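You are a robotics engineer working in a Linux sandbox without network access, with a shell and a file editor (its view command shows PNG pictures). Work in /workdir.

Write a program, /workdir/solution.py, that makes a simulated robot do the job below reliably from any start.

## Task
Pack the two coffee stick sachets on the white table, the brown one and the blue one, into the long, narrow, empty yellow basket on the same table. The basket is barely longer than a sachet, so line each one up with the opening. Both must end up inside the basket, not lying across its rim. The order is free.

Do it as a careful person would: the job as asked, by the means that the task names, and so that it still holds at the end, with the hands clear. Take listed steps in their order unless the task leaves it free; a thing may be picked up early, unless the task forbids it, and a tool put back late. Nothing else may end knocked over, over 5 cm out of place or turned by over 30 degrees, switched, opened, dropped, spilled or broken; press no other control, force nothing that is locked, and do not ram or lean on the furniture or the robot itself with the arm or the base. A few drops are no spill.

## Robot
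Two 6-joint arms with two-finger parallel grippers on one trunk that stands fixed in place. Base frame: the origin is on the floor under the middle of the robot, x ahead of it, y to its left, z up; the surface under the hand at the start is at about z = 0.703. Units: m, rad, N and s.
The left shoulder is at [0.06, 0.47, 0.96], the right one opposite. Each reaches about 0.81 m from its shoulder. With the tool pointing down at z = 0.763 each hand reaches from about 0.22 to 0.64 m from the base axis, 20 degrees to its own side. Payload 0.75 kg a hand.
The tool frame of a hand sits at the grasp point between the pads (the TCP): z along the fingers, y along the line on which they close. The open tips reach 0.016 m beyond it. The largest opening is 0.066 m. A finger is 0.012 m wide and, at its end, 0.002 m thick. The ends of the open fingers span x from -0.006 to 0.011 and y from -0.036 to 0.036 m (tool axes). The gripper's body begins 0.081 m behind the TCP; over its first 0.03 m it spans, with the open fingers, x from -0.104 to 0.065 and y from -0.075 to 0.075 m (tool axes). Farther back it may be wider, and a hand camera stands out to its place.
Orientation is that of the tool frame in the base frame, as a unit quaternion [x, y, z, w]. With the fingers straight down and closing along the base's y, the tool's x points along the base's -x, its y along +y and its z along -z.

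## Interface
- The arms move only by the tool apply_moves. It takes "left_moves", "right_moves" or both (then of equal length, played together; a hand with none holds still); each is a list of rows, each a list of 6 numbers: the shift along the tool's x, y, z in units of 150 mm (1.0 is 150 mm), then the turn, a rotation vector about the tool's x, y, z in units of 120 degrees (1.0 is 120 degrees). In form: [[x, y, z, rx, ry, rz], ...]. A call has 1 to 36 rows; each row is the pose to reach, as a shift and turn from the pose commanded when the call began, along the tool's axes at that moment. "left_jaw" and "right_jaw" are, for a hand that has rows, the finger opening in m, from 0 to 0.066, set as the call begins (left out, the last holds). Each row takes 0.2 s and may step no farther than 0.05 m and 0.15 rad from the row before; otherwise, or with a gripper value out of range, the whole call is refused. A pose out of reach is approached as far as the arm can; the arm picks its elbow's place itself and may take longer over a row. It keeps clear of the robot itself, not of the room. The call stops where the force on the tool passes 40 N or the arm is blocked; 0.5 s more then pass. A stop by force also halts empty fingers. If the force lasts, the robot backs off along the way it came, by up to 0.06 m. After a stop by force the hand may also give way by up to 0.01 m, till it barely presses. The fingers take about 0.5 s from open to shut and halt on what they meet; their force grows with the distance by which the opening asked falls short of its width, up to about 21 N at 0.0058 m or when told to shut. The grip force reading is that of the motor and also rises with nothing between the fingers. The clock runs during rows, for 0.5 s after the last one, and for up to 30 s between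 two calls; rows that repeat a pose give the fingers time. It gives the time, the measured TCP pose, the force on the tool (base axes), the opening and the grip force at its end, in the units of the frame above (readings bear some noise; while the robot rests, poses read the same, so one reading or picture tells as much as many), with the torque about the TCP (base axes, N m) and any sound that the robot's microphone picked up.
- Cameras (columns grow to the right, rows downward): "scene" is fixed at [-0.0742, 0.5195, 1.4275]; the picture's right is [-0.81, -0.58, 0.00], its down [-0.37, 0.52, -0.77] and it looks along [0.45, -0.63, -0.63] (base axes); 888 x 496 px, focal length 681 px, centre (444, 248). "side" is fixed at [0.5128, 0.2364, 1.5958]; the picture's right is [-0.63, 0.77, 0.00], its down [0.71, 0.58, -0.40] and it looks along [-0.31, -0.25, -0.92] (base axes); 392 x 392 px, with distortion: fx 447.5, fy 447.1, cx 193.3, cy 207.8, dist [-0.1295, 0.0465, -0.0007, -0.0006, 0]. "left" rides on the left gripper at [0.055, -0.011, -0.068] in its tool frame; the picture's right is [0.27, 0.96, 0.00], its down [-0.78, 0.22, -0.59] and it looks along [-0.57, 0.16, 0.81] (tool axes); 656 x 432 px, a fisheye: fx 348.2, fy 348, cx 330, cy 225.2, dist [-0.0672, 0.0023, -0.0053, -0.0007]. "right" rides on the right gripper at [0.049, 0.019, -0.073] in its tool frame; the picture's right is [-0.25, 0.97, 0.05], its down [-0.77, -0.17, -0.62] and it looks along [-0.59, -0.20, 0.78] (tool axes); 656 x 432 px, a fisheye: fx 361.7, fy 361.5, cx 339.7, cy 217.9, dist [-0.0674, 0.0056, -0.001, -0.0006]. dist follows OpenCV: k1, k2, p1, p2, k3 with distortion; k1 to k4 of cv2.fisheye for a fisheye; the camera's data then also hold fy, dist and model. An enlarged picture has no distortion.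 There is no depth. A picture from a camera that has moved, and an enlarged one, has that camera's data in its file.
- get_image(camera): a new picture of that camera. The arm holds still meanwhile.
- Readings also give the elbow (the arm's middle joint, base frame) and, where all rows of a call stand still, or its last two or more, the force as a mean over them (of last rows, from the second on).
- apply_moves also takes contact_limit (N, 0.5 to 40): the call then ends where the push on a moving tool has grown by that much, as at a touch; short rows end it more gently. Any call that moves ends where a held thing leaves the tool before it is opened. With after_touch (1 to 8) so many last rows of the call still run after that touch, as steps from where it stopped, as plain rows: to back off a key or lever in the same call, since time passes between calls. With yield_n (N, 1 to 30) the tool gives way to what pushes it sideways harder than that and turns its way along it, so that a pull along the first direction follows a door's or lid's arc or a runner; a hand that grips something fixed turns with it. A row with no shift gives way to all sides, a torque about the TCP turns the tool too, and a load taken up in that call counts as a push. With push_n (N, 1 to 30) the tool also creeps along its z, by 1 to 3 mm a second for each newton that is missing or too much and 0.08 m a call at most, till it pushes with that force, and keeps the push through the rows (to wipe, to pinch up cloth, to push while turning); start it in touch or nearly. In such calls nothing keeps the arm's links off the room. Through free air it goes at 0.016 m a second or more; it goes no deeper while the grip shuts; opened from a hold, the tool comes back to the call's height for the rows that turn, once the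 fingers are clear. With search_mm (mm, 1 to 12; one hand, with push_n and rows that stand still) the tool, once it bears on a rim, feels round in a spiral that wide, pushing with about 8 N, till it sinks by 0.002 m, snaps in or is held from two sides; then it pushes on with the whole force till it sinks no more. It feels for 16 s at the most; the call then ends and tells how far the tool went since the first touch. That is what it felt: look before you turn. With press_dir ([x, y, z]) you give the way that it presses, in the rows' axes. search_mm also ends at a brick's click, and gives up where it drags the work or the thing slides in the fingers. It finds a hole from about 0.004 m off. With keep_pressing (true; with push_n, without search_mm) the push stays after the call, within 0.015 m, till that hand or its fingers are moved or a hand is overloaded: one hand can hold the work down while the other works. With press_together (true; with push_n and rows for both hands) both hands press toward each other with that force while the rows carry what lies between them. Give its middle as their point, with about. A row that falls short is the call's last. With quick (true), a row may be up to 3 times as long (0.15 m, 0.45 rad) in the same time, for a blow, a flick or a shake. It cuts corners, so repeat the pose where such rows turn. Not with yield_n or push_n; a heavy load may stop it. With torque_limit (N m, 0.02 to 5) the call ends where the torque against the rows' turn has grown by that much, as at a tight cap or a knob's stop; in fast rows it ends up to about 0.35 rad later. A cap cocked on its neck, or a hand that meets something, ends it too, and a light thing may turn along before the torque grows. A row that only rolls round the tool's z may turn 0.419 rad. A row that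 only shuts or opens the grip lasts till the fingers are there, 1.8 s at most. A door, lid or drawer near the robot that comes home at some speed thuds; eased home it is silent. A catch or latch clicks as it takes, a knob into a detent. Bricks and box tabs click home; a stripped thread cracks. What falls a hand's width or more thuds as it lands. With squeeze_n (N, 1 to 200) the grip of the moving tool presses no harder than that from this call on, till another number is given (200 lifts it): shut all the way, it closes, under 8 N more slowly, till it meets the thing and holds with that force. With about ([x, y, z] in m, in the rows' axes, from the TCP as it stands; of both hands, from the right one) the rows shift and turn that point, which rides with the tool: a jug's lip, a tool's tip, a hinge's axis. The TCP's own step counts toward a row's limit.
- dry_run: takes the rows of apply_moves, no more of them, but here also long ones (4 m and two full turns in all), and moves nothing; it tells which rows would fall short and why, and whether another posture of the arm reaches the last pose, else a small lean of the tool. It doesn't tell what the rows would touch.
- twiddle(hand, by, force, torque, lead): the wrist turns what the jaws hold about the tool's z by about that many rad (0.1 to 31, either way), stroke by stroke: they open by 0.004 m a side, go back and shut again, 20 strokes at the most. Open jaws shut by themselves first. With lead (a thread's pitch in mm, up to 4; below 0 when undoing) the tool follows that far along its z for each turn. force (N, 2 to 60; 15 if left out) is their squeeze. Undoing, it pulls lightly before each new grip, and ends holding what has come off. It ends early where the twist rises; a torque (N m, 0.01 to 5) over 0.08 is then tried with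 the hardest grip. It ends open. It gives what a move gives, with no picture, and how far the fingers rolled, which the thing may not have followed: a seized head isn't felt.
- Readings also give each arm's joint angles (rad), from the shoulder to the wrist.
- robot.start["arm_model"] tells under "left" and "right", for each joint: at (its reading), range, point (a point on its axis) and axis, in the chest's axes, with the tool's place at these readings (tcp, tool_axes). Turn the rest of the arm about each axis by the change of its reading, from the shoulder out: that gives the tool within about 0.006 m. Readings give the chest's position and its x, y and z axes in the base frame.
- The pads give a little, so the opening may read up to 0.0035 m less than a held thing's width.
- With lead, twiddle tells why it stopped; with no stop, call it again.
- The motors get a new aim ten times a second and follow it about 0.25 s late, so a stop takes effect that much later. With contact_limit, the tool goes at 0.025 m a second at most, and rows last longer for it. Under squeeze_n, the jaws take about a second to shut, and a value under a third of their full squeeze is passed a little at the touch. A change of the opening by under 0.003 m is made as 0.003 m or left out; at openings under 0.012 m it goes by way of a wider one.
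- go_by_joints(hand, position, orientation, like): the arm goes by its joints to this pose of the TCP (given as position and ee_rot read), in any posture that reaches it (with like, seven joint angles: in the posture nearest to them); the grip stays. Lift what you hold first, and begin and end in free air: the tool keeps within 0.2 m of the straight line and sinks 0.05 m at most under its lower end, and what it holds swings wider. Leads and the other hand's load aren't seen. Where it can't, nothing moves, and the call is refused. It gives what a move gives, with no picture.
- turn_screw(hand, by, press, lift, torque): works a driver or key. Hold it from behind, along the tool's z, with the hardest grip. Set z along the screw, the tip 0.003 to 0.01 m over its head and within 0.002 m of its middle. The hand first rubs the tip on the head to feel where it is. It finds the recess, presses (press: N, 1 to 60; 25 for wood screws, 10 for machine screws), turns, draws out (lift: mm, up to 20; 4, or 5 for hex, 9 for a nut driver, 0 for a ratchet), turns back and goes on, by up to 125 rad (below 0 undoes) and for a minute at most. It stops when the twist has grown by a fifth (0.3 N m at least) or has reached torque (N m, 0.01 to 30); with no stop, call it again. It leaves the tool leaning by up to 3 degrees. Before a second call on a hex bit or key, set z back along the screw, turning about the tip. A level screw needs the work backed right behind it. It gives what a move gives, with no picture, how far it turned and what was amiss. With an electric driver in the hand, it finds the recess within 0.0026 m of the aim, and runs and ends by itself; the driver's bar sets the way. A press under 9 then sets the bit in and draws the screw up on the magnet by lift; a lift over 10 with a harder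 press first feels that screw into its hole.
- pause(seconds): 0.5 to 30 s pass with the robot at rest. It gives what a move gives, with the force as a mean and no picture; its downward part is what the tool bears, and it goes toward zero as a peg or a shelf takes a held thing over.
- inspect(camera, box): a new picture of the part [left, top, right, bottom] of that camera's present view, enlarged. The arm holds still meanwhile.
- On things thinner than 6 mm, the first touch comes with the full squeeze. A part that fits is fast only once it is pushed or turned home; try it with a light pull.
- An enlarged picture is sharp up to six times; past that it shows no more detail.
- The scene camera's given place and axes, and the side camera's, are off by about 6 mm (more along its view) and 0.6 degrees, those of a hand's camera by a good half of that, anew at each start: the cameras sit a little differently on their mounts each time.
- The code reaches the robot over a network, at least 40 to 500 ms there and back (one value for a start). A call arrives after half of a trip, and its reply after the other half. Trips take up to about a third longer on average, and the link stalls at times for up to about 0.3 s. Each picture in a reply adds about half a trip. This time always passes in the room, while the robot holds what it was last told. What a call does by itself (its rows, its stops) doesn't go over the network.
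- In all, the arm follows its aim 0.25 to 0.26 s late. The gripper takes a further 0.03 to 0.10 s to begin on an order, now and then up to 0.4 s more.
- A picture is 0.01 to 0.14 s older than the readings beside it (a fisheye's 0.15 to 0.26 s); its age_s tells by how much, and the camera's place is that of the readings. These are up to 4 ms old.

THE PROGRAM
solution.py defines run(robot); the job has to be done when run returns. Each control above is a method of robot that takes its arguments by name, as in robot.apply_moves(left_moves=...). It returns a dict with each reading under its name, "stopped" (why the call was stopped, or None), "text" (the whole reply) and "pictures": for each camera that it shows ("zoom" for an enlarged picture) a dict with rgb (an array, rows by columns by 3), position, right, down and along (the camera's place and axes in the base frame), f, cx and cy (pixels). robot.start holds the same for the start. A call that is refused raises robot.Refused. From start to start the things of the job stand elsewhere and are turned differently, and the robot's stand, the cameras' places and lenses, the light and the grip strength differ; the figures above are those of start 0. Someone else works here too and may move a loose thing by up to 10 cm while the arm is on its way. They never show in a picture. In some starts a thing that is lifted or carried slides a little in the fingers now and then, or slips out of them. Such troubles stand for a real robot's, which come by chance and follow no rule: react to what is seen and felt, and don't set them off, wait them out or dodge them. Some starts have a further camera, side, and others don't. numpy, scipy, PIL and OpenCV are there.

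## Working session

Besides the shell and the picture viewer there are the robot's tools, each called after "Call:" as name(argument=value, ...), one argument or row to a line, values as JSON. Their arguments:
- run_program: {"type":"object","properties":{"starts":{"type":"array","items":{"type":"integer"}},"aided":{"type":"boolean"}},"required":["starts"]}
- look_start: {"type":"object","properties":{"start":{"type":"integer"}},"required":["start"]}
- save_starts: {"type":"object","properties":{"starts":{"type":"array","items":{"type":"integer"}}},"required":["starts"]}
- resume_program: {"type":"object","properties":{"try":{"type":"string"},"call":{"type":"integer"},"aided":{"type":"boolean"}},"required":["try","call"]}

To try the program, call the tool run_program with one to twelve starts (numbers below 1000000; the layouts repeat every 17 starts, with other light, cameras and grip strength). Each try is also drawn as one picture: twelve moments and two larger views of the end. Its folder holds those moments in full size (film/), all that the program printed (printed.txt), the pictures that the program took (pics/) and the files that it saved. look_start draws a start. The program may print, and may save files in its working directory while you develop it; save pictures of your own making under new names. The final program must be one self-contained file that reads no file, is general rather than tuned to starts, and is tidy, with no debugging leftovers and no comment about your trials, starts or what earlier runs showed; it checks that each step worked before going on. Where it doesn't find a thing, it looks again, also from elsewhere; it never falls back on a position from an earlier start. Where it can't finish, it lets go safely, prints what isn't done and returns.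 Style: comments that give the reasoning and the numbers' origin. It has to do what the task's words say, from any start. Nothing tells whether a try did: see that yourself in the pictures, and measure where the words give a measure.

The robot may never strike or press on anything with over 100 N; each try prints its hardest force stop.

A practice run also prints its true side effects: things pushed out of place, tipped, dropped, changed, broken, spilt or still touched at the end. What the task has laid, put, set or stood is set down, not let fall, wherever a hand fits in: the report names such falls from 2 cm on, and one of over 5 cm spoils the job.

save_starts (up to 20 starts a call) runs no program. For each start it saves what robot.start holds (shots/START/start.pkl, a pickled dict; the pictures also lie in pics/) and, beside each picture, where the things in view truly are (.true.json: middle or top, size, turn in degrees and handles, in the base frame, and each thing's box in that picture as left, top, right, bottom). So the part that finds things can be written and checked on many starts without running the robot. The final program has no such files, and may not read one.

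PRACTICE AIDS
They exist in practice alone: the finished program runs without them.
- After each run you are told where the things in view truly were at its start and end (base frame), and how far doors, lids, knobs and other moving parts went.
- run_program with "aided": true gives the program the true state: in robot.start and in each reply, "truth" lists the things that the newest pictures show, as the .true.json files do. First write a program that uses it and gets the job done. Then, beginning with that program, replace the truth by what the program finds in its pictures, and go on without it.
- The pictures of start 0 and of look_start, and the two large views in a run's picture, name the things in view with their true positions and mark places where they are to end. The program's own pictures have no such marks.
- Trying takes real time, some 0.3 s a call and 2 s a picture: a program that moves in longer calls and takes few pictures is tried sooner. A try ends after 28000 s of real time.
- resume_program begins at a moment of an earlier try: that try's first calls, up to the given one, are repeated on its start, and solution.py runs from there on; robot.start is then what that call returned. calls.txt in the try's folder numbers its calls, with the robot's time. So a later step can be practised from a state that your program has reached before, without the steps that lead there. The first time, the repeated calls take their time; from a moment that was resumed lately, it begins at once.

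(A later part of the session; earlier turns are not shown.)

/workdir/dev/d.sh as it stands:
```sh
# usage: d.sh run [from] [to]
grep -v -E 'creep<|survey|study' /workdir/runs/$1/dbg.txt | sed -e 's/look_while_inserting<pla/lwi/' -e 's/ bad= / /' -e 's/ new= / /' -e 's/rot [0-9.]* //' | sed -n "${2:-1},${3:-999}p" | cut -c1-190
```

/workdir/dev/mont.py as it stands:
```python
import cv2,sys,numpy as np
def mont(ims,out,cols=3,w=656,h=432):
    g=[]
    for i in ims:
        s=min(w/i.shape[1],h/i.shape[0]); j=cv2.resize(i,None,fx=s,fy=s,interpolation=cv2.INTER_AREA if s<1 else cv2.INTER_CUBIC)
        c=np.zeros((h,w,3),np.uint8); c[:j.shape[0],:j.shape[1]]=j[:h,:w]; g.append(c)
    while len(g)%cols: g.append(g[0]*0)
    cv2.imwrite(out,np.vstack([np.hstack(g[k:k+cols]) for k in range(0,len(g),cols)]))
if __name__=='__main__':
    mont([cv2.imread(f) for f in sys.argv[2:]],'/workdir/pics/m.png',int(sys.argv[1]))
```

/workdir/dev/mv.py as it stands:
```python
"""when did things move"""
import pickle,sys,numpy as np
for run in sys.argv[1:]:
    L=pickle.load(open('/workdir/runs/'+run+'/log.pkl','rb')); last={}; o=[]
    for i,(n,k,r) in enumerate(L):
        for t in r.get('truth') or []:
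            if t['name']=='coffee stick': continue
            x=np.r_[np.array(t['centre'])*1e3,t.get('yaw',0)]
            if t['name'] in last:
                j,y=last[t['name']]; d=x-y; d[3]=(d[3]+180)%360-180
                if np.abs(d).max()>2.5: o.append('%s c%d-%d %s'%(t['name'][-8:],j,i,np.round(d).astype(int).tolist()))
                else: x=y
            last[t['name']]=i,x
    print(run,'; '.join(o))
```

Call:
run_program(
  starts=[15,6,12,2,3,4],
  aided=true,
)

```text
start 15: the program ran to its end; ended at 371 s after 266 calls; force stops 0; side effects: blue plate was pushed out of place; stick is still touched; picture: runs/012_start15/film.png
truly, at the start (base frame, m): coffee stick middle [0.438, 0.096, 0.717], turned -101.0 degrees; yellow basket middle [0.505, -0.058, 0.73], turned -166.0 degrees; coffee stick middle [0.442, 0.117, 0.712], turned -101.0 degrees; green noodle cooker cook key middle [0.457, -0.177, 0.962], slid to -0.0 (shut 0.0, open 0.003); green noodle cooker water key middle [0.457, -0.232, 0.962], slid to -0.0 (shut 0.0, open 0.003); green noodle cooker stop key middle [0.457, -0.287, 0.962], slid to -0.0 (shut 0.0, open 0.003); green noodle cooker middle [0.477, -0.232, 0.831], turned -90.0 degrees; blue plate middle [0.441, 0.115, 0.713], turned 169.0 degrees; green noodle cooker tank middle [0.623, -0.232, 0.85], turned -90.0 degrees; bowl lid carton middle [0.711, 0.081, 1.075], turned 180.0 degrees; napkin box middle [0.72, 0.081, 0.839], turned 180.0 degrees; bag with spare napkins middle [0.67, 0.074, 1.277]; kettle switch middle [0.484, -0.516, 0.976], turned to 0.0 degrees (shut 0.0, open 14.0); electric kettle middle [0.559, -0.496, 1.029], turned -165.0 degrees
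truly, at the end (base frame, m): coffee stick middle [0.513, -0.067, 0.71], turned -71.0 degrees; yellow basket middle [0.508, -0.053, 0.73], turned -164.0 degrees; coffee stick middle [0.326, 0.229, 0.947], turned -88.0 degrees; blue plate middle [0.39, 0.213, 0.713], turned 148.0 degrees; green noodle cooker water key middle [0.457, -0.232, 0.962], slid to -0.0 (shut 0.0, open 0.003); green noodle cooker stop key middle [0.457, -0.287, 0.962], slid to -0.0 (shut 0.0, open 0.003); green noodle cooker cook key middle [0.457, -0.177, 0.962], slid to -0.0 (shut 0.0, open 0.003); kettle switch middle [0.484, -0.516, 0.976], turned to 0.0 degrees (shut 0.0, open 14.0); green noodle cooker middle [0.477, -0.232, 0.831], turned -90.0 degrees; bowl lid carton middle [0.711, 0.081, 1.075], turned 180.0 degrees; napkin box middle [0.72, 0.081, 0.839], turned 180.0 degrees; electric kettle middle [0.559, -0.496, 1.029], turned -165.0 degrees; kettle lid middle [0.581, -0.491, 1.108], turned to -0.0 degrees (shut 0.0, open 82.0)
truly, parts that move: green noodle cooker cook key slides from 0 (shut) to 3 (open) mm: -0 at the start, -0 to -0 on the way, -0 at the end; green noodle cooker water key slides from 0 (shut) to 3 (open) mm: -0 at the start, -0 to -0 on the way, -0 at the end; green noodle cooker stop key slides from 0 (shut) to 3 (open) mm: -0 at the start, -0 to -0 on the way, -0 at the end; kettle switch turns from 0 (shut) to 14 (open) degrees: 0 at the start, 0 to 0 on the way, 0 at the end; kettle lid turns from 0 (shut) to 82 (open) degrees: -0 at the start, -0 to -0 on the way, -0 at the end
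Setback: the fingers did not close on the brown sachet alone.
Setback: the brown sachet did not go all the way in.
Setback: no clear sight of the basket.
Setback: no sight of the basket.
Setback: the blue sachet did not go all the way in.
Setback: the blue sachet did not go all the way in.
Setback: the blue sachet did not go all the way in.
Setback: a pose is out of the arm's reach.
Setback: a pose is out of the arm's reach.
Setback: a pose is out of the arm's reach.
Setback: a pose is out of the arm's reach.
Setback: a pose is out of the arm's reach.
Setback: a pose is out of the arm's reach.
Setback: a pose is out of the arm's reach.
Setback: a pose is out of the arm's reach.
Setback: a pose is out of the arm's reach.
Not in the basket: the blue sachet.

start 6: the program ran to its end; ended at 475 s after 289 calls; force stops 0; side effects: none; picture: runs/012_start6/film.png
truly, at the start (base frame, m): coffee stick middle [0.472, 0.144, 0.705], turned -87.0 degrees; yellow basket middle [0.441, -0.005, 0.721], turned -2.0 degrees; coffee stick middle [0.471, 0.165, 0.702], turned -88.0 degrees; green noodle cooker cook key middle [0.509, -0.117, 0.953], slid to -0.0 (shut 0.0, open 0.003); green noodle cooker water key middle [0.512, -0.172, 0.953], slid to -0.0 (shut 0.0, open 0.003); blue plate middle [0.471, 0.157, 0.704], turned -177.0 degrees; green noodle cooker stop key middle [0.515, -0.227, 0.953], slid to -0.0 (shut 0.0, open 0.003); bowl lid carton middle [0.747, 0.154, 1.067], turned -177.0 degrees; napkin box middle [0.756, 0.154, 0.83], turned -177.0 degrees; green noodle cooker middle [0.532, -0.171, 0.822], turned -87.0 degrees; bulk barley tea box middle [0.461, 0.422, 0.553], turned -90.0 degrees
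truly, at the end (base frame, m): coffee stick middle [0.438, 0.01, 0.701], turned 77.0 degrees; yellow basket middle [0.433, -0.01, 0.721], turned -11.0 degrees; coffee stick middle [0.431, -0.027, 0.701], turned -103.0 degrees; blue plate middle [0.485, 0.11, 0.704], turned 180.0 degrees; green noodle cooker stop key middle [0.515, -0.227, 0.953], slid to -0.0 (shut 0.0, open 0.003); green noodle cooker water key middle [0.512, -0.172, 0.953], slid to -0.0 (shut 0.0, open 0.003); green noodle cooker cook key middle [0.509, -0.117, 0.953], slid to -0.0 (shut 0.0, open 0.003); kettle switch middle [0.554, -0.455, 0.967], turned to 0.0 degrees (shut 0.0, open 14.0); bowl lid carton middle [0.747, 0.154, 1.067], turned -177.0 degrees
truly, parts that move: green noodle cooker cook key slides from 0 (shut) to 3 (open) mm: -0 at the start, -0 to -0 on the way, -0 at the end; green noodle cooker water key slides from 0 (shut) to 3 (open) mm: -0 at the start, -0 to -0 on the way, -0 at the end; green noodle cooker stop key slides from 0 (shut) to 3 (open) mm: -0 at the start, -0 to -0 on the way, -0 at the end; kettle switch turns from 0 (shut) to 14 (open) degrees: 0 at the start, 0 to 0 on the way, 0 at the end
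Setback: the sachets had to be parted first.
Setback: the fingers did not close on the brown sachet alone.
Setback: the brown sachet slipped out of the fingers.
Setback: the sachets had to be parted first.
Setback: a move was stopped (stopped in row 4 (left hand): the held thing left the tool; the commanded pose is now the measured one).
Setback: the sachets had to be parted first.
Setback: no clear sight of the basket.
Both sachets lie in the basket.

start 12: the program ran to its end; ended at 131 s after 117 calls; force stops 0; side effects: none; picture: runs/012_start12/film.png
truly, at the start (base frame, m): coffee stick middle [0.395, 0.166, 0.727], turned -101.0 degrees; yellow basket middle [0.361, 0.029, 0.735], turned -177.0 degrees; coffee stick middle [0.398, 0.182, 0.723], turned -101.0 degrees; green noodle cooker cook key middle [0.404, -0.108, 0.967], slid to -0.0 (shut 0.0, open 0.003); green noodle cooker water key middle [0.403, -0.163, 0.967], slid to -0.0 (shut 0.0, open 0.003); green noodle cooker stop key middle [0.401, -0.218, 0.967], slid to -0.0 (shut 0.0, open 0.003); bowl lid carton middle [0.665, 0.141, 1.103], turned 178.0 degrees; green noodle cooker middle [0.422, -0.163, 0.835], turned -92.0 degrees; blue plate middle [0.397, 0.175, 0.716], turned 169.0 degrees; napkin box middle [0.676, 0.141, 0.854], turned 178.0 degrees; green noodle cooker tank middle [0.568, -0.168, 0.854], turned -92.0 degrees; bag with spare napkins middle [0.626, 0.136, 1.309]; blackout curtain middle [0.404, 0.689, 1.233], its own corners [[0.843, 0.671, 0.056], [-0.002, 0.703, 0.051], [-0.04, 0.704, 2.417], [0.807, 0.676, 2.423]], 1% lying open
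truly, at the end (base frame, m): coffee stick middle [0.363, 0.019, 0.714], turned -87.0 degrees; yellow basket middle [0.361, 0.029, 0.735], turned -177.0 degrees; coffee stick middle [0.361, 0.044, 0.714], turned -89.0 degrees; green noodle cooker stop key middle [0.401, -0.218, 0.967], slid to -0.0 (shut 0.0, open 0.003); green noodle cooker water key middle [0.403, -0.163, 0.967], slid to -0.0 (shut 0.0, open 0.003); green noodle cooker cook key middle [0.404, -0.108, 0.967], slid to -0.0 (shut 0.0, open 0.003); blue plate middle [0.397, 0.175, 0.716], turned 169.0 degrees; kettle switch middle [0.42, -0.448, 0.981], turned to 0.0 degrees (shut 0.0, open 14.0); black tea box middle [0.382, -0.53, 0.957], turned 178.0 degrees; electric kettle middle [0.496, -0.43, 1.034], turned -167.0 degrees; kettle lid middle [0.518, -0.426, 1.112], turned to -0.0 degrees (shut 0.0, open 82.0); bowl lid carton middle [0.665, 0.141, 1.103], turned 178.0 degrees; green noodle cooker middle [0.422, -0.163, 0.835], turned -92.0 degrees; napkin box middle [0.676, 0.141, 0.854], turned 178.0 degrees; kettle base middle [0.521, -0.424, 0.954], turned -167.0 degrees; green noodle cooker tank middle [0.568, -0.168, 0.854], turned -92.0 degrees
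truly, parts that move: green noodle cooker cook key slides from 0 (shut) to 3 (open) mm: -0 at the start, -0 to -0 on the way, -0 at the end; green noodle cooker water key slides from 0 (shut) to 3 (open) mm: -0 at the start, -0 to -0 on the way, -0 at the end; green noodle cooker stop key slides from 0 (shut) to 3 (open) mm: -0 at the start, -0 to -0 on the way, -0 at the end; kettle switch turns from 0 (shut) to 14 (open) degrees: 0 at the start, 0 to 0 on the way, 0 at the end; kettle lid turns from 0 (shut) to 82 (open) degrees: -0 at the start, -0 to -0 on the way, -0 at the end
Both sachets lie in the basket.

start 2: the program ran to its end; ended at 146 s after 115 calls; force stops 0; side effects: none; picture: runs/012_start2/film.png
truly, at the start (base frame, m): coffee stick middle [0.394, 0.073, 0.72], turned 93.0 degrees; yellow basket middle [0.402, -0.048, 0.732], turned -177.0 degrees; coffee stick middle [0.393, 0.127, 0.72], turned 93.0 degrees; green noodle cooker cook key middle [0.389, -0.179, 0.96], slid to -0.0 (shut 0.0, open 0.003); green noodle cooker water key middle [0.384, -0.234, 0.96], slid to -0.0 (shut 0.0, open 0.003); green noodle cooker stop key middle [0.38, -0.289, 0.96], slid to -0.0 (shut 0.0, open 0.003); blue plate middle [0.394, 0.1, 0.71], turned -177.0 degrees; green noodle cooker middle [0.404, -0.235, 0.829], turned -95.0 degrees; bowl lid carton middle [0.662, 0.057, 1.1], turned 175.0 degrees; napkin box middle [0.672, 0.056, 0.853], turned 175.0 degrees; green noodle cooker tank middle [0.55, -0.247, 0.848], turned -95.0 degrees; bag with spare napkins middle [0.622, 0.054, 1.299]
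truly, at the end (base frame, m): coffee stick middle [0.402, -0.06, 0.709], turned 97.0 degrees; yellow basket middle [0.4, -0.048, 0.732], turned -177.0 degrees; coffee stick middle [0.4, -0.057, 0.717], turned 93.0 degrees; green noodle cooker stop key middle [0.38, -0.289, 0.96], slid to -0.0 (shut 0.0, open 0.003); green noodle cooker water key middle [0.384, -0.234, 0.96], slid to -0.0 (shut 0.0, open 0.003); green noodle cooker cook key middle [0.389, -0.179, 0.96], slid to -0.0 (shut 0.0, open 0.003); blue plate middle [0.394, 0.1, 0.71], turned -177.0 degrees; kettle switch middle [0.388, -0.519, 0.974], turned to 0.0 degrees (shut 0.0, open 14.0); green noodle cooker middle [0.404, -0.235, 0.829], turned -95.0 degrees; kettle lid middle [0.487, -0.502, 1.106], turned to -0.0 degrees (shut 0.0, open 82.0); electric kettle middle [0.465, -0.505, 1.027], turned -170.0 degrees; bowl lid carton middle [0.662, 0.057, 1.1], turned 175.0 degrees; kettle base middle [0.49, -0.501, 0.948], turned -170.0 degrees; napkin box middle [0.672, 0.056, 0.853], turned 175.0 degrees; black tea box middle [0.365, -0.612, 0.95], turned 169.0 degrees; green noodle cooker tank middle [0.55, -0.247, 0.848], turned -95.0 degrees
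truly, parts that move: green noodle cooker cook key slides from 0 (shut) to 3 (open) mm: -0 at the start, -0 to -0 on the way, -0 at the end; green noodle cooker water key slides from 0 (shut) to 3 (open) mm: -0 at the start, -0 to -0 on the way, -0 at the end; green noodle cooker stop key slides from 0 (shut) to 3 (open) mm: -0 at the start, -0 to -0 on the way, -0 at the end; kettle switch turns from 0 (shut) to 14 (open) degrees: 0 at the start, 0 to 0 on the way, 0 at the end; kettle lid turns from 0 (shut) to 82 (open) degrees: -0 at the start, -0 to -0 on the way, -0 at the end
Both sachets lie in the basket.

start 3: the program ran to its end; ended at 134 s after 110 calls; force stops 0; side effects: none; picture: runs/012_start3/film.png
truly, at the start (base frame, m): coffee stick middle [0.392, 0.131, 0.713], turned 74.0 degrees; yellow basket middle [0.399, -0.049, 0.725], turned 178.0 degrees; coffee stick middle [0.382, 0.089, 0.712], turned 79.0 degrees; green noodle cooker cook key middle [0.391, -0.161, 0.953], slid to -0.0 (shut 0.0, open 0.003); green noodle cooker water key middle [0.387, -0.216, 0.953], slid to -0.0 (shut 0.0, open 0.003); green noodle cooker stop key middle [0.383, -0.271, 0.953], slid to -0.0 (shut 0.0, open 0.003); green noodle cooker middle [0.407, -0.217, 0.821], turned -94.0 degrees; bowl lid carton middle [0.662, 0.078, 1.088], turned 176.0 degrees; blue plate middle [0.383, 0.105, 0.703], turned 164.0 degrees; green noodle cooker tank middle [0.553, -0.227, 0.84], turned -94.0 degrees; napkin box middle [0.671, 0.078, 0.839], turned 176.0 degrees; bag with spare napkins middle [0.621, 0.074, 1.294]; paper cup carton middle [0.699, -0.245, 0.957], turned -94.0 degrees; kettle switch middle [0.394, -0.501, 0.967], turned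 to 0.0 degrees (shut 0.0, open 14.0); electric kettle middle [0.471, -0.486, 1.02], turned -169.0 degrees
truly, at the end (base frame, m): coffee stick middle [0.399, -0.071, 0.701], turned 87.0 degrees; yellow basket middle [0.399, -0.048, 0.725], turned 178.0 degrees; coffee stick middle [0.399, -0.066, 0.71], turned 85.0 degrees; green noodle cooker stop key middle [0.383, -0.271, 0.953], slid to -0.0 (shut 0.0, open 0.003); green noodle cooker water key middle [0.387, -0.216, 0.953], slid to -0.0 (shut 0.0, open 0.003); green noodle cooker cook key middle [0.391, -0.161, 0.953], slid to -0.0 (shut 0.0, open 0.003); blue plate middle [0.383, 0.106, 0.703], turned 164.0 degrees; kettle switch middle [0.394, -0.501, 0.967], turned to 0.0 degrees (shut 0.0, open 14.0); green noodle cooker middle [0.407, -0.217, 0.821], turned -94.0 degrees; bowl lid carton middle [0.662, 0.078, 1.088], turned 176.0 degrees; kettle lid middle [0.493, -0.483, 1.098], turned to -0.0 degrees (shut 0.0, open 82.0); electric kettle middle [0.471, -0.486, 1.02], turned -169.0 degrees; napkin box middle [0.671, 0.078, 0.839], turned 176.0 degrees; kettle base middle [0.496, -0.482, 0.94], turned -169.0 degrees; black tea box middle [0.362, -0.599, 0.944], turned -172.0 degrees; green noodle cooker tank middle [0.553, -0.227, 0.84], turned -94.0 degrees
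truly, parts that move: green noodle cooker cook key slides from 0 (shut) to 3 (open) mm: -0 at the start, -0 to -0 on the way, -0 at the end; green noodle cooker water key slides from 0 (shut) to 3 (open) mm: -0 at the start, -0 to -0 on the way, -0 at the end; green noodle cooker stop key slides from 0 (shut) to 3 (open) mm: -0 at the start, -0 to -0 on the way, -0 at the end; kettle switch turns from 0 (shut) to 14 (open) degrees: 0 at the start, 0 to 0 on the way, 0 at the end; kettle lid turns from 0 (shut) to 82 (open) degrees: -0 at the start, -0 to -0 on the way, -0 at the end
Both sachets lie in the basket.

start 4: the program ran to its end; ended at 144 s after 116 calls; force stops 0; side effects: none; picture: runs/012_start4/film.png
truly, at the start (base frame, m): coffee stick middle [0.351, 0.205, 0.731], turned -66.0 degrees; yellow basket middle [0.44, 0.058, 0.738], turned 12.0 degrees; coffee stick middle [0.344, 0.209, 0.723], turned 130.0 degrees; green noodle cooker cook key middle [0.405, -0.095, 0.966], slid to -0.0 (shut 0.0, open 0.003); green noodle cooker water key middle [0.409, -0.15, 0.966], slid to -0.0 (shut 0.0, open 0.003); green noodle cooker stop key middle [0.413, -0.205, 0.966], slid to -0.0 (shut 0.0, open 0.003); green noodle cooker middle [0.429, -0.148, 0.834], turned -86.0 degrees; green noodle cooker tank middle [0.574, -0.138, 0.853], turned -86.0 degrees; blue plate middle [0.346, 0.203, 0.717], turned -170.0 degrees; bowl lid carton middle [0.639, 0.18, 1.101], turned -176.0 degrees; blackout curtain middle [0.32, 0.697, 1.232], its own corners [[0.759, 0.726, 0.055], [-0.085, 0.668, 0.05], [-0.123, 0.665, 2.416], [0.722, 0.726, 2.422]], 1% lying open; napkin box middle [0.648, 0.181, 0.852], turned -176.0 degrees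; paper cup carton middle [0.722, -0.135, 0.948], turned -86.0 degrees; bag with spare napkins middle [0.599, 0.171, 1.307]; kettle switch middle [0.456, -0.432, 0.98], turned to 0.0 degrees (shut 0.0, open 14.0); electric kettle middle [0.53, -0.406, 1.033], turned -161.0 degrees
truly, at the end (base frame, m): coffee stick middle [0.44, 0.058, 0.714], turned -78.0 degrees; yellow basket middle [0.44, 0.058, 0.738], turned 12.0 degrees; coffee stick middle [0.44, 0.059, 0.723], turned 102.0 degrees; green noodle cooker stop key middle [0.413, -0.205, 0.966], slid to -0.0 (shut 0.0, open 0.003); green noodle cooker water key middle [0.409, -0.15, 0.966], slid to -0.0 (shut 0.0, open 0.003); blue plate middle [0.346, 0.204, 0.717], turned -170.0 degrees; green noodle cooker cook key middle [0.405, -0.095, 0.966], slid to -0.0 (shut 0.0, open 0.003); kettle switch middle [0.456, -0.432, 0.98], turned to 0.0 degrees (shut 0.0, open 14.0); bowl lid carton middle [0.639, 0.18, 1.101], turned -176.0 degrees; napkin box middle [0.648, 0.181, 0.852], turned -176.0 degrees; electric kettle middle [0.53, -0.406, 1.033], turned -161.0 degrees; kettle lid middle [0.551, -0.399, 1.111], turned to -0.0 degrees (shut 0.0, open 82.0); green noodle cooker middle [0.429, -0.148, 0.834], turned -86.0 degrees; black tea box middle [0.457, -0.53, 0.956], turned -135.0 degrees; kettle base middle [0.554, -0.398, 0.953], turned -161.0 degrees; bag with spare napkins middle [0.599, 0.171, 1.307]
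truly, parts that move: green noodle cooker cook key slides from 0 (shut) to 3 (open) mm: -0 at the start, -0 to -0 on the way, -0 at the end; green noodle cooker water key slides from 0 (shut) to 3 (open) mm: -0 at the start, -0 to -0 on the way, -0 at the end; green noodle cooker stop key slides from 0 (shut) to 3 (open) mm: -0 at the start, -0 to -0 on the way, -0 at the end; kettle switch turns from 0 (shut) to 14 (open) degrees: 0 at the start, 0 to 0 on the way, 0 at the end; kettle lid turns from 0 (shut) to 82 (open) degrees: -0 at the start, -0 to -0 on the way, -0 at the end
Both sachets lie in the basket.
```

```bash
cd /workdir; sh dev/d.sh 012_start15 1 100; python dev/mv.py 012_start15
```

```text
V1 c11 check_basket fit=ba,bl,br,pl br 434 98 18 -0.21 0.01 -0.04 bl 438 117 14 -0.21 0.01 -0.01 true 438 96 15 t13;442 117 10 t0
PACKED set()
   grip 20.0 -> 20.4 0.0
GRASP brown 0.98 -0.20 0.01 (0.015, 0.15, 0.0) cpu 0.3 L 109.3 wall 48/67
   grip 27.0 -> 27.0 0.0
V7 c30 pick fit=ba,bl,br,pl br 428 89 15 -0.21 -0.00 -0.13 bl 433 109 10 -0.21 -0.00 -0.04 true 438 96 15 t13;442 117 10 t0
V8 c34 pick fit=ba,bl,br,pl br 428 89 15 -0.20 -0.00 -0.17 bl 432 109 10 -0.21 0.00 -0.05 true 438 96 15 t13;442 117 10 t0
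V9 c37 pick fit=ba,bl,br,pl br 428 89 15 -0.20 -0.00 -0.17 bl 432 109 10 -0.21 0.00 -0.05 true 438 96 15 t13;442 117 10 t0
V10 c39 pick fit=ba,bl,br,pl br 428 89 15 -0.20 0.00 -0.18 bl 432 109 10 -0.21 0.01 -0.05 true 438 96 15 t13;442 117 10 t0
V11 c41 pick fit=ba,bl,br,pl br 427 89 15 -0.20 0.00 -0.19 bl 432 109 10 -0.21 0.01 -0.05 true 438 96 15 t13;442 117 10 t0
   go pick z 28.1 err -0.8 -0.9 3.2 q 0.89 0.82 -2.40 w 27.0 
   grip 0.0 -> 0.0 18.6
   grip 0.0 -> 0.0 18.3
   grip 27.0 -> 26.7 0.1
SETBACK the fingers did not close on the brown sachet alone
V12 c50 check_basket fit=ba,bl,br bad=pl new=br,bl br 432 103 14 -0.17 0.00 -0.02 bl 436 119 15 2.97 -0.00 0.00 true 442 111 15 t11;447 130 10 t5
PACKED set()
GRASP brown 0.98 -0.17 -0.02 (0.015, 0.15, 0.0) cpu 0.3 L 109.4 wall 59/67
   grip 27.0 -> 27.0 0.0
V16 c63 pick fit=ba,bl,br,pl br 432 103 15 -0.17 0.01 -0.13 bl 437 123 9 2.97 -0.00 0.01 true 442 111 15 t11;447 130 10 t5
V17 c66 pick fit=ba,bl,br,pl br 432 103 15 -0.17 0.02 -0.15 bl 437 123 9 2.97 -0.01 0.03 true 442 111 15 t11;447 130 10 t5
   go pick z 26.0 err 0.6 -0.6 1.7 q 0.91 0.87 -2.38 w 27.0 
   grip 0.0 -> 19.6 7.8
   grip 0.0 -> 19.6 8.0
   go pick z 42.7 err -1.7 -0.5 -3.8 q 0.89 0.89 -2.38 w 19.3 
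V18 c72 pick fit=ba,bl,br,pl new=bl held -10.1 0.4 11.8 | 0.00 -0.17 -0.03 rel -23.4 174.4 77.4 true -25.8 170.8 77.0 tilt 7 dyaw -23 B 505 -58 702 t0
   plan lean 0.65 0.35@38 0.10@38 0.05@40 wall 59/67 cpu 0.1
V19 c78 place fit=ba,br held -9.8 0.5 11.3 | -0.00 -0.16 -0.05 rel 19.8 -1.4 101.6 true 19.7 -3.7 101.0 tilt 47 dyaw -18 B 505 -58 702 t0
   plan lean 0.55 0.35@39 0.15@32 0.05@38 wall 58/67 cpu 0.1
V20 c85 lwi fit=ba,br held -9.9 0.6 11.3 | -0.00 -0.16 -0.05 rel -1.8 -0.9 62.0 true -1.4 -1.7 61.0 tilt 43 dyaw -14 B 505 -58 702 t0 R95/0.8
   go place z 58.2 err 1.9 -1.9 3.3 q 1.19 0.60 -1.93 w 19.2 
   go place z 58.3 err 4.1 -4.5 16.5 q 1.19 0.67 -2.02 w 19.2 
V21 c88 place fit=ba,br held -9.9 0.6 11.3 | -0.00 -0.16 -0.05 rel 1.7 -18.1 64.3 true 2.6 -18.2 62.0 tilt 40 dyaw -2 B 506 -58 703 t0 R103/0.8
SETBACK the brown sachet did not go all the way in
V22 c92  fit=ba,bl,br,pl held -10.2 0.2 13.7 | 0.03 -0.13 -0.05 rel -33.4 47.6 132.0 true -34.4 47.0 130.0 tilt 25 dyaw -20 B 506 -56 703 t0
   plan lean 0.55 0.35@39 0.20@28 0.15@30 wall 58/69 cpu 0.1
V23 c98 place fit=ba,br held -10.1 0.4 13.2 | 0.02 -0.12 -0.06 rel 20.9 -1.2 103.7 true 21.1 -2.3 102.0 tilt 42 dyaw -14 B 506 -56 703 t0
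   plan lean 0.55 0.35@39 0.20@28 0.15@30 wall 58/69 cpu 0.1
V24 c105 lwi fit=ba,br held -10.1 0.4 13.2 | 0.02 -0.12 -0.06 rel -1.7 -0.4 63.5 true -1.2 -0.7 62.0 tilt 41 dyaw -14 B 506 -56 703 t0 R91/0.9
   go place z 59.5 err 1.8 0.3 2.1 q 1.16 0.55 -1.91 w 19.1 
   go place z 58.7 err 1.5 -0.5 2.0 q 1.18 0.61 -1.95 w 19.1 
V25 c108 place fit=ba,br held -10.1 0.4 13.1 | 0.02 -0.12 -0.06 rel 0.6 -14.8 47.8 true 0.5 -14.6 46.0 tilt 37 dyaw -7 B 508 -56 703 t0 R16/0.8
   grip 24.6 -> 25.0 0.1
   go travel<check_basket z 167.9 err 0.7 -2.0 5.3 q 0.87 0.90 -1.81 w 66.0 
V26 c114 check_basket fit=ba,bl,br,pl br 499 -76 11 0.29 0.08 0.03 bl 440 117 11 -0.17 0.01 -0.02 true 511 -67 7 t0;448 125 8 t0
PACKED {'brown'}
GRASP blue 0.98 -0.18 -0.00 (0.015, 0.0, 0.0) cpu 0.3 L 110.1 wall 62/72
   grip 30.7 -> 30.0 0.2
V30 c127 pick fit=ba,bl,pl bl 440 117 9 -0.18 0.00 0.00 true 511 -67 7 t0;448 125 8 t0
V31 c130 pick fit=ba,bl,pl bl 441 117 9 -0.18 0.01 0.01 true 511 -67 7 t0;448 125 8 t0
   go pick z 22.9 err 0.1 0.0 -0.4 q 0.94 0.97 -2.53 w 30.0 
   grip 0.0 -> 20.1 6.0
   grip 0.0 -> 20.1 5.3
   go pick z 39.0 err -1.4 0.5 -2.5 q 0.92 1.00 -2.54 w 20.1 
V32 c136 pick fit=ba,bl bad=pl held -13.0 0.2 14.3 | 0.00 -0.01 0.00 rel -10.7 187.3 78.4 true -13.5 187.7 78.0 tilt 0 dyaw -26 B 507 -53 703 t0
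   plan lean 0.60 0.35@38 0.20@28 0.15@30 wall 62/72 cpu 0.1
V33 c142 place fit=bl bad=pl held -12.9 0.3 13.7 | -0.00 -0.00 -0.00 rel 20.0 2.5 98.8 true 20.7 3.9 98.0 tilt 40 dyaw -13 B 507 -53 702 t0
SETBACK no clear sight of the basket
V34 c145  fit=bl,pl new=pl held -12.5 0.1 13.9 | 0.00 -0.01 -0.00 rel -35.7 38.1 129.9 true -36.4 38.6 130.0 tilt 29 dyaw -15 B 507 -53 702 t0
SETBACK no sight of the basket
V39 c156  fit=bl,pl held -12.8 0.5 16.8 | 0.01 -0.04 -0.00 rel -33.5 41.6 126.9 true -33.4 41.9 129.0 tilt 30 dyaw -14 B 507 -53 702 t0
   plan lean 0.60 0.35@38 0.20@28 0.15@30 wall 62/72 cpu 0.1
   go travel<place z 117.6 err -1.1 2.9 -5.6 q 0.98 0.48 -2.07 w 18.7 
V42 c166 place fit=ba,bl held -13.3 0.9 16.0 | 0.00 0.02 0.00 rel 18.8 4.4 95.6 true 20.0 5.1 95.0 tilt 41 dyaw -13 B 507 -53 702 t0
   plan lean 0.60 0.35@38 0.20@28 0.15@30 wall 62/72 cpu 0.1
V43 c175 lwi fit=ba,bl held -13.2 0.9 16.0 | 0.00 0.02 0.00 rel -0.5 -1.6 66.2 true 0.5 -2.2 66.0 tilt 41 dyaw -13 B 507 -53 702 t0 R170/0.7
   go place z 60.5 err 0.4 -0.5 1.7 q 1.18 0.61 -2.23 w 18.7 
   go place z 59.4 err 1.5 -3.1 13.5 q 1.19 0.67 -2.24 w 18.7 
V44 c178 place fit=ba,bl held -13.3 0.9 16.0 | 0.00 0.02 0.00 rel 1.2 -18.6 59.3 true 2.2 -19.2 59.0 tilt 37 dyaw -6 B 507 -53 702 t0 R170/0.6
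SETBACK the blue sachet did not go all the way in
   go rise z 105.5 err -1.7 1.1 -10.4 q 1.04 0.62 -2.30 w 18.7 
V45 c183  fit=ba,bl bad=pl held -12.4 0.4 15.7 | 0.00 0.03 0.00 rel -32.3 48.8 129.1 true -32.5 49.0 129.0 tilt 32 dyaw -17 B 507 -53 702 t0
   plan lean 0.70 0.35@37 0.10@38 0.05@38 wall 61/72 cpu 0.1
   go travel<place z 116.9 err 0.4 -1.5 7.4 q 0.96 0.40 -2.34 w 18.7 
V46 c189 place fit=ba,bl held -13.3 0.9 15.9 | 0.00 0.02 0.01 rel 18.8 -1.6 109.7 true 20.1 -2.3 108.0 tilt 45 dyaw -16 B 507 -53 702 t0
   plan lean 0.65 0.35@38 0.15@32 0.05@40 wall 61/72 cpu 0.1
V47 c198 lwi fit=ba,bl held -13.3 0.9 15.9 | 0.00 0.02 0.01 rel -0.5 -0.3 61.6 true 1.0 -0.2 61.0 tilt 43 dyaw -13 B 507 -53 702 t0 R177/0.7
   go place z 60.9 err 0.5 -0.7 0.0 q 1.18 0.61 -2.32 w 18.7 
   go place z 62.5 err 4.4 -4.5 16.2 q 1.20 0.72 -2.33 w 18.7 
V48 c201 place fit=ba,bl held -13.3 0.9 16.0 | 0.00 0.02 0.01 rel 2.6 -17.1 67.0 true 3.4 -17.6 66.0 tilt 39 dyaw -2 B 508 -53 702 t0 R161/0.6
SETBACK the blue sachet did not go all the way in
   go rise z 99.6 err -0.5 -0.5 -7.6 q 1.10 0.67 -2.37 w 18.7 
V49 c205  fit=ba,bl bad=pl held -12.5 0.3 16.4 | 0.01 0.07 0.02 rel -35.3 46.9 127.8 true -34.8 46.9 127.0 tilt 34 dyaw -18 B 508 -53 702 t0
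   plan lean 0.70 0.35@37 0.10@38 0.05@40 wall 61/72 cpu 0.1
   go travel<place z 117.3 err 2.9 1.6 4.1 q 0.98 0.45 -2.41 w 18.7 
V50 c211 place fit=ba,bl held -13.6 0.9 16.9 | 0.00 0.06 0.03 rel 22.3 0.5 105.8 true 23.8 -0.4 104.0 tilt 45 dyaw -16 B 508 -53 702 t0
   plan lean 0.70 0.35@37 0.10@38 0.05@40 wall 61/72 cpu 0.1
V51 c218 lwi fit=ba,bl held -13.6 0.9 16.9 | 0.00 0.06 0.03 rel -1.9 0.4 62.1 true 0.0 0.0 61.0 tilt 46 dyaw -14 B 508 -53 702 t0 R155/0.7
   go place z 63.7 err -0.5 -1.5 -0.6 q 1.18 0.62 -2.45 w 18.7 
   go place z 62.5 err 2.8 -4.6 17.8 q 1.19 0.68 -2.44 w 18.7 
V52 c221 place fit=ba,bl held -13.0 0.7 19.6 | 0.01 0.14 0.04 rel 3.6 -19.8 67.5 true 4.6 -21.0 66.0 tilt 43 dyaw -2 B 508 -53 702 t0
SETBACK the blue sachet did not go all the way in
V53 c225  fit=ba,bl bad=pl held -13.0 0.3 19.8 | 0.02 0.15 0.03 rel -28.7 46.7 125.5 true -28.6 47.2 126.0 tilt 41 dyaw -18 B 508 -53 702 t0
   go travel<put_down<plan_ins z 276.2 err -1.7 -3.0 6.9 q 0.03 1.26 -2.37 w 18.7 
SETBACK a pose is out of the arm's reach
   go travel<put_down<plan_ins z 97.5 err -92.4 281.7 174.3 q 0.06 1.27 -2.36 w 18.7 
   go travel z 147.5 err 0.5 3.5 -4.9 q 0.90 0.96 -1.95 w 18.7 
V54 c230  fit=ba,bl bad=pl held -12.8 0.2 23.2 | 0.02 0.29 0.04 rel -28.5 50.3 115.7 true -28.8 50.3 116.0 tilt 47 dyaw -18 B 508 -53 702 t0
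SETBACK a pose is out of the arm's reach
   go travel<put_down<plan_ins z 104.8 err -95.6 280.1 171.7 q 0.05 1.27 -2.36 w 18.7 
012_start15 ue plate c42-43 [5, 2, 0, 1]; ue plate c44-45 [2, 11, 0, 0]; ue plate c69-70 [0, -3, 0, -1]; w basket c106-107 [3, 2, 0, 2]; w basket c112-113 [-1, 3, 0, 0]; ue plate c133-134 [-1, 1, 14, -1]; ue plate c134-135 [-1, -1, 55, 0]; ue plate c140-141 [80, -169, 19, 26]; ue plate c143-144 [-64, 19, 32, -17]; ue plate c145-146 [-131, 138, 173, 0]; ue plate c147-148 [51, 28, -54, 0]; ue plate c149-150 [-50, 88, 11, 0]; ue plate c151-152 [50, -167, 28, -2]; ue plate c154-155 [82, -83, -161, 1]; ue plate c156-157 [-81, 160, 119, 0]; ue plate c158-159 [-17, 57, -165, -22]; ue plate c159-160 [19, 16, -54, -7]; ue plate c160-161 [5, 1, -17, 1]
```

```bash
cd /workdir && python dev/mont.py 2 runs/012_start15/v31.jpg runs/012_start15/v32.jpg runs/012_start15/v33.jpg runs/012_start15/v36.jpg; sed -n 128,140p runs/012_start15/calls.txt | cut -c1-150; ls runs/012_start15/film
```

```text
128 176.2 s apply_moves
129 177.6 s apply_moves
130 177.8 s get_image
131 180.3 s apply_moves
132 182.7 s apply_moves
133 184.2 s apply_moves
134 186.1 s apply_moves
135 188.2 s apply_moves
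136 188.5 s get_image
137 189.4 s dry_run
138 189.7 s dry_run
139 190.0 s dry_run
140 190.3 s dry_run
00_0s.png
01_30s.png
02_47s.png
03_72s.png
04_92s.png
05_118s.png
06_139s.png
07_176s.png
08_209s.png
09_261s.png
10_308s.png
11_371s.png
```

View /workdir/pics/m.png

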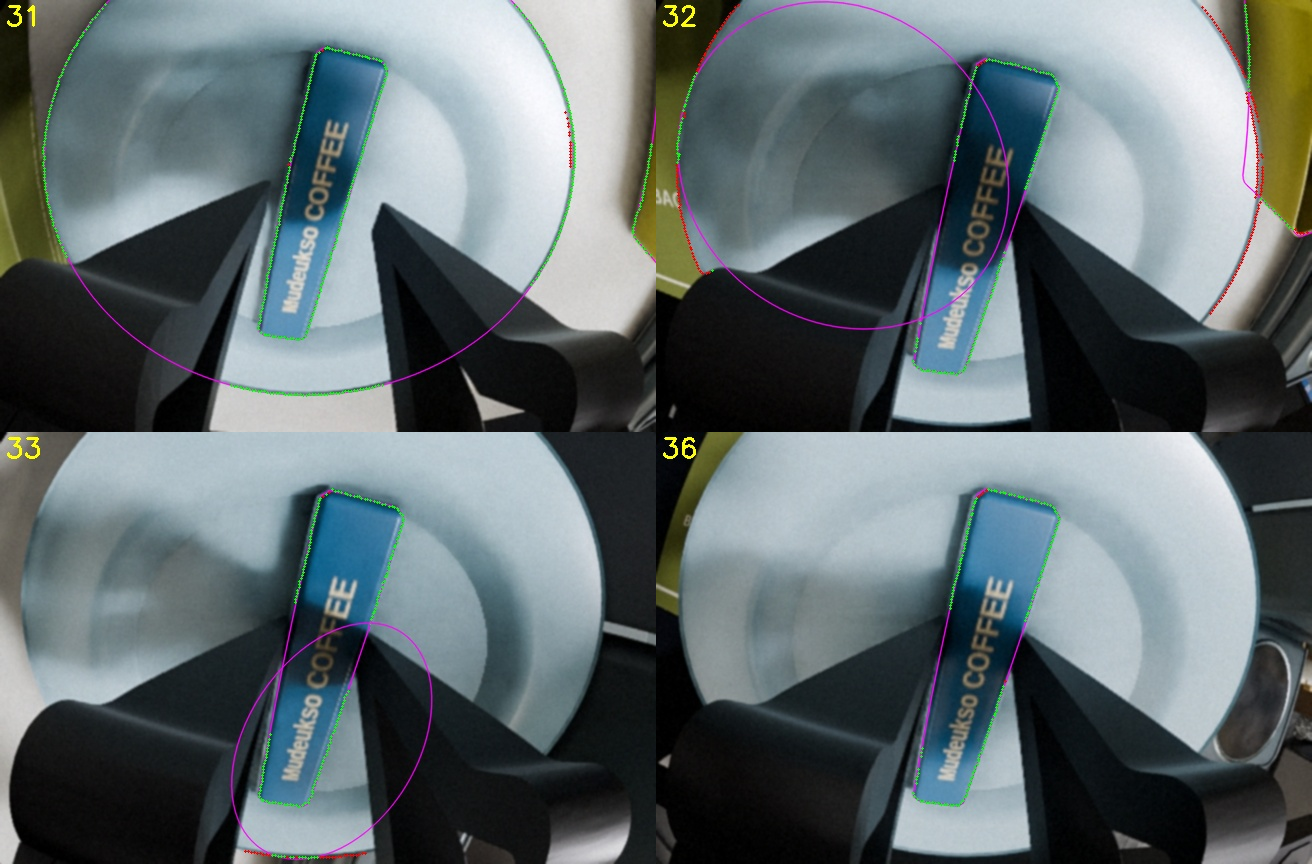

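```bash
cd /workdir && sh dev/d.sh 012_start6 1 120 | grep -v -E 'PACKED|grip 0.0 -> .* X|check_basket|lwi' | sed -e 's/fit=[a-z,]* //' | cut -c1-165; python dev/mv.py 012_start6
```

```text
   grip 20.0 -> 20.2 0.1
GRASP brown 1.00 0.04 -0.01 (0.015, 0.0, 0.0) cpu 0.3 L 108.1 wall 61/64
   grip 26.8 -> 27.0 0.0
V7 c30 pick br 473 148 12 0.04 0.01 -0.18 bl 472 168 9 3.18 -0.00 0.03 true 472 144 12 t12;471 165 9 t0
V8 c34 pick br 473 147 11 0.04 0.01 -0.20 bl 472 168 10 3.18 -0.01 -0.00 true 472 144 12 t12;471 165 9 t0
V9 c38 pick br 473 147 11 0.04 0.02 -0.20 bl 472 168 10 3.18 -0.01 -0.02 true 472 144 12 t12;471 165 9 t0
   go pick z 25.1 err -0.3 0.5 2.5 q 0.97 1.02 -2.46 w 27.0 
   grip 0.0 -> 19.1 5.3
   grip 0.0 -> 19.1 5.8
   go pick z 30.6 err -1.1 1.7 -1.1 q 0.99 1.05 -2.44 w 19.1 
   grip 26.8 -> 27.4 0.2
SETBACK the sachets had to be parted first
GRASP brown 1.00 0.04 -0.01 (0.015, 0.0, 0.0) cpu 0.3 L 107.2 wall 62/64
   grip 27.3 -> 27.0 0.0
V14 c61 pick new=bl br 472 142 12 0.03 0.02 -0.25 bl 472 165 12 0.05 -0.02 0.02 true 473 135 12 t18;472 157 9 t0
V15 c64 pick br 473 143 12 0.03 0.02 -0.25 bl 473 165 10 0.05 0.00 0.04 true 473 135 12 t18;472 157 9 t0
V16 c68 pick br 475 143 12 0.03 0.02 -0.26 bl 475 166 10 0.05 0.00 0.02 true 473 135 12 t18;472 157 9 t0
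   go pick z 26.1 err 2.7 -1.1 3.6 q 0.98 0.99 -2.51 w 27.4 
   grip 0.0 -> 0.0 3.4
   grip 0.0 -> 0.0 4.1
   grip 27.3 -> 27.0 0.0
SETBACK the fingers did not close on the brown sachet alone
GRASP brown 1.00 0.04 -0.01 (0.015, 0.0, 0.0) cpu 0.3 L 108.0 wall 59/64
   grip 26.8 -> 27.4 0.1
V21 c90 pick br 479 145 12 0.04 0.01 -0.23 bl 479 167 10 0.06 -0.01 -0.16 true 475 136 12 t11;474 157 9 t0
V22 c92 pick br 479 145 12 0.04 0.01 -0.21 bl 479 166 9 0.06 -0.00 -0.14 true 475 136 12 t11;474 157 9 t0
   go pick z 24.2 err 1.5 -1.4 4.9 q 1.00 1.03 -2.46 w 27.4 
   grip 0.0 -> 14.8 5.9
   grip 0.0 -> 14.8 5.9
SETBACK the brown sachet slipped out of the fingers
   go pick z 45.8 err -0.7 0.8 1.0 q 0.97 1.07 -2.46 w 0.0 
GRASP brown 1.00 0.07 -0.01 (0.015, 0.0, 0.0) cpu 0.3 L 108.3 wall 61/64
   grip 26.8 -> 27.7 0.1
V27 c114 pick bad=ba new=bl,br br 486 145 11 0.06 0.03 -0.11 bl 485 167 11 0.06 0.01 -0.02 true 477 132 11 t11;477 154 9 t0
V28 c117 pick bad=ba new=pl br 486 144 10 0.06 0.04 -0.16 bl 485 166 7 0.06 0.05 -0.02 true 477 132 11 t11;477 154 9 t0
V29 c120 pick br 488 144 10 0.06 0.03 -0.16 bl 486 166 7 0.06 0.04 0.00 true 477 132 11 t11;477 154 9 t0
   go pick z 21.6 err 1.6 -1.0 5.3 q 1.05 1.14 -2.42 w 28.1 
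   grip 0.0 -> 19.4 5.9
   grip 0.0 -> 19.4 6.4
   go pick z 29.5 err -0.8 1.1 -0.3 q 1.08 1.18 -2.40 w 19.4 
   grip 26.8 -> 27.4 0.0
SETBACK the sachets had to be parted first
GRASP brown 1.00 0.05 -0.01 (0.015, 0.0, 0.0) cpu 0.3 L 108.5 wall 62/64
   grip 26.9 -> 28.1 0.1
V34 c143 pick br 491 129 12 0.05 0.01 -0.22 bl 490 150 9 0.05 0.01 -0.06 true 480 120 12 t17;480 141 9 t0
V35 c145 pick br 491 129 12 0.05 0.01 -0.24 bl 490 150 10 0.05 0.02 -0.04 true 480 120 12 t17;480 141 9 t0
   go pick z 24.3 err 0.4 -1.3 4.6 q 1.03 1.06 -2.45 w 28.1 
   grip 0.0 -> 19.4 5.5
   grip 0.0 -> 19.4 5.4
SETBACK a move was stopped (stopped in row 4 (left hand): the held thing left the tool; the commanded pose is now the measured one)
   go pick z 31.8 err 2.1 2.4 1.8 q 1.05 1.09 -2.45 w 0.4 
GRASP brown 1.00 0.06 -0.01 (0.015, 0.0, 0.0) cpu 0.3 L 108.4 wall 64/64
   go travel<pick z 91.5 err -0.9 1.2 -7.3 q 0.88 1.07 -2.52 w 65.9 
   grip 26.9 -> 28.1 0.1
V40 c167 pick bad=bl br 491 125 12 0.06 0.02 -0.22 true 482 115 12 t13;482 136 9 t0
V41 c171 pick new=bl br 492 124 12 0.05 0.01 -0.18 bl 492 145 10 0.05 -0.00 0.02 true 482 115 12 t13;482 136 9 t0
V42 c173 pick br 492 124 11 0.05 0.02 -0.18 bl 492 145 9 0.05 0.01 0.06 true 482 115 12 t13;482 136 9 t0
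V43 c175 pick br 492 124 11 0.05 0.02 -0.18 bl 492 146 9 0.05 0.01 0.01 true 482 115 12 t13;482 136 9 t0
V44 c178 pick br 492 124 11 0.04 0.02 -0.19 bl 492 146 9 0.05 0.02 0.09 true 482 115 12 t13;482 136 9 t0
   go pick z 23.0 err -1.5 -2.1 4.8 q 1.09 1.17 -2.43 w 28.1 
   grip 0.0 -> 20.2 4.7
   grip 0.0 -> 19.8 5.1
   go pick z 31.0 err -0.8 0.6 0.2 q 1.12 1.19 -2.42 w 19.8 
   grip 26.9 -> 27.0 0.1
SETBACK the sachets had to be parted first
GRASP brown 1.00 0.08 -0.02 (0.015, 0.0, 0.0) cpu 0.3 L 108.2 wall 62/64
   grip 26.8 -> 27.7 0.0
V49 c202 pick br 493 115 13 3.21 -0.02 0.28 bl 494 140 8 0.06 0.02 0.00 true 485 103 14 t19;485 128 9 t0
V50 c205 pick br 493 115 14 3.21 -0.02 0.28 bl 494 140 9 0.06 0.02 -0.08 true 485 103 14 t19;485 128 9 t0
   go pick z 24.0 err 1.8 -1.8 2.8 q 0.99 0.84 -2.67 w 28.1 
   grip 0.0 -> 6.1 9.6
   grip 0.0 -> 6.1 8.9
   go pick z 39.5 err -1.6 0.1 0.3 q 0.95 0.86 -2.67 w 6.1 
V51 c211 pick new=bl,pl held -13.2 2.8 5.0 | 0.11 -0.04 -0.01 rel 35.8 123.1 87.2 true 37.7 130.0 84.0 tilt 106 dyaw 6 B 440 -11 693 t0
   plan lean 0.25 0.35@41 0.25@22 0.15@26 wall 63/58 cpu 0.1
V52 c217 place bad=ba held -11.0 -3.7 9.4 | 0.03 -0.15 -0.00 rel 23.4 5.9 92.6 true 22.8 6.6 96.0 tilt 104 dyaw 60 B 440 -11 693 t0
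SETBACK no clear sight of the basket
V53 c220  new=ba held -13.5 2.2 6.3 | 0.12 -0.08 -0.01 rel -23.2 27.5 149.5 true -22.5 33.3 149.0 tilt 90 dyaw -85 B 440 -11 693 t0
   plan lean 0.25 0.35@41 0.25@20 wall 59/58 cpu 0.1
V54 c225 place held -11.1 -3.7 10.6 | 0.03 -0.18 -0.01 rel 24.7 5.2 93.6 true 22.8 2.8 96.0 tilt 103 dyaw 58 B 440 -11 693 t0
   plan lean 0.30 0.35@41 0.30@16 0.25@16 wall 58/58 cpu 0.1
   go place z 51.8 err -1.3 1.3 -0.7 q 0.91 0.40 -2.04 w 6.1 
   go place z 49.1 err -1.3 1.2 -1.1 q 0.93 0.44 -2.15 w 6.1 
V56 c237 place bad=bl held -11.1 -3.7 10.6 | 0.03 -0.18 -0.01 rel 0.9 -6.6 35.6 true -2.1 -9.2 38.0 tilt 107 dyaw 55 B 436 -11 693 t0 R34/0.3
   grip 24.4 -> 24.1 0.1
GRASP blue 1.00 0.06 -0.00 (0.015, 0.0, 0.0) cpu 0.3 L 108.5 wall 56/58
   grip 30.4 -> 30.2 0.0
V61 c256 pick bl 496 129 8 0.06 0.00 -0.12 true 435 -14 8 t180;485 117 9 t0
V62 c260 pick bl 496 129 8 0.06 0.01 -0.09 true 435 -14 8 t180;485 117 9 t0
   go pick z 22.1 err 0.9 0.8 0.3 q 1.03 1.00 -2.50 w 30.2 
   grip 0.0 -> 19.1 5.4
   grip 0.0 -> 19.1 5.5
   go pick z 37.9 err 0.7 -1.5 -1.7 q 1.01 1.03 -2.50 w 19.1 
V63 c266 pick held -12.1 0.4 14.4 | -0.01 -0.03 0.01 rel 35.1 140.0 78.4 true 37.7 138.9 80.0 tilt 0 dyaw 11 B 436 -13 693 t0
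   plan lean 0.35 0.35@40 0.30@16 0.25@14 wall 56/56 cpu 0.1
V64 c272 place held -11.5 0.6 13.1 | -0.02 -0.01 0.02 rel 21.9 2.4 101.1 true 20.8 3.0 100.0 tilt 27 dyaw -2 B 436 -13 693 t0
   plan lean 0.35 0.35@40 0.30@16 0.25@16 wall 56/56 cpu 0.1
   go place z 51.6 err -2.8 0.8 -2.4 q 0.94 0.49 -2.53 w 19.1 
   go place z 48.8 err -2.2 1.2 -2.7 q 0.97 0.56 -2.57 w 19.1 
V66 c282 place new=pl held -11.5 0.6 13.1 | -0.02 -0.01 0.02 rel 0.1 -11.6 32.8 true -1.6 -11.3 32.0 tilt 23 dyaw -2 B 434 -13 693 t0 R167/0.6
   grip 24.4 -> 24.1 0.2
012_start6 ue plate c41-42 [1, -5, 0, 0]; ue plate c69-70 [3, -5, 0, -1]; ue plate c93-94 [3, -5, 0, 0]; ue plate c123-124 [2, -6, 0, 0]; ue plate c146-147 [1, -3, 0, 0]; ue plate c148-149 [1, -4, 0, 0]; ue plate c180-181 [2, -4, 0, -1]; w basket c206-207 [-1, -6, 0, -4]; ue plate c206-207 [1, -12, 0, 0]; w basket c234-235 [-3, 0, 0, -1]; ue plate c261-262 [0, -4, 0, -1]; w basket c279-280 [-3, -2, 0, -1]; w basket c282-283 [-1, 3, 0, -3]
```

```bash
cd /workdir && cat > solution.py <<'E'
import numpy as np
def run(robot):
    def show(tag):
        r=robot.get_image(camera='left'); T=r['truth']
        print(tag,'w',r['left_gripper_width'],'z',r['left_position'][2],[(t['name'][:6],t['centre'],t['tilt']) for t in T if t['name'] in('blue plate','coffee stick') and t['centre'][1]>0.03])
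        return T
    def mv(rows): 
        r=robot.apply_moves(left_moves=[[x/.15,y/.15,z/.15,a/2.094,b/2.094,c/2.094] for x,y,z,a,b,c in rows],about=[0.003,0,0.014]); 
        if r['stopped']: print(r['stopped'])
    T=show('held'); print([t for t in T if t['name'] in('blue plate','coffee stick')])
    mv([[0,0,-.005,0,0,0],[0,0,-.01,0,0,0],[0,0,-.016,0,0,0],[0,0,-.022,0,0,0]]); show('up')
    for s in(1,-1):
        mv([[0,0,0,s*a,0,0] for a in(.1,.2,.3,.4,.4)]); show('roll %d'%s)
        mv([[0,0,0,-s*a,0,0] for a in(.1,.2,.3,.4,.4)]); show('back')
    mv([[0,0,-.005,0,0,0],[0,0,-.01,0,0,0],[0,0,-.02,0,0,0],[0,0,-.03,0,0,0]]); show('up')
E
```

```text
(no output)
```

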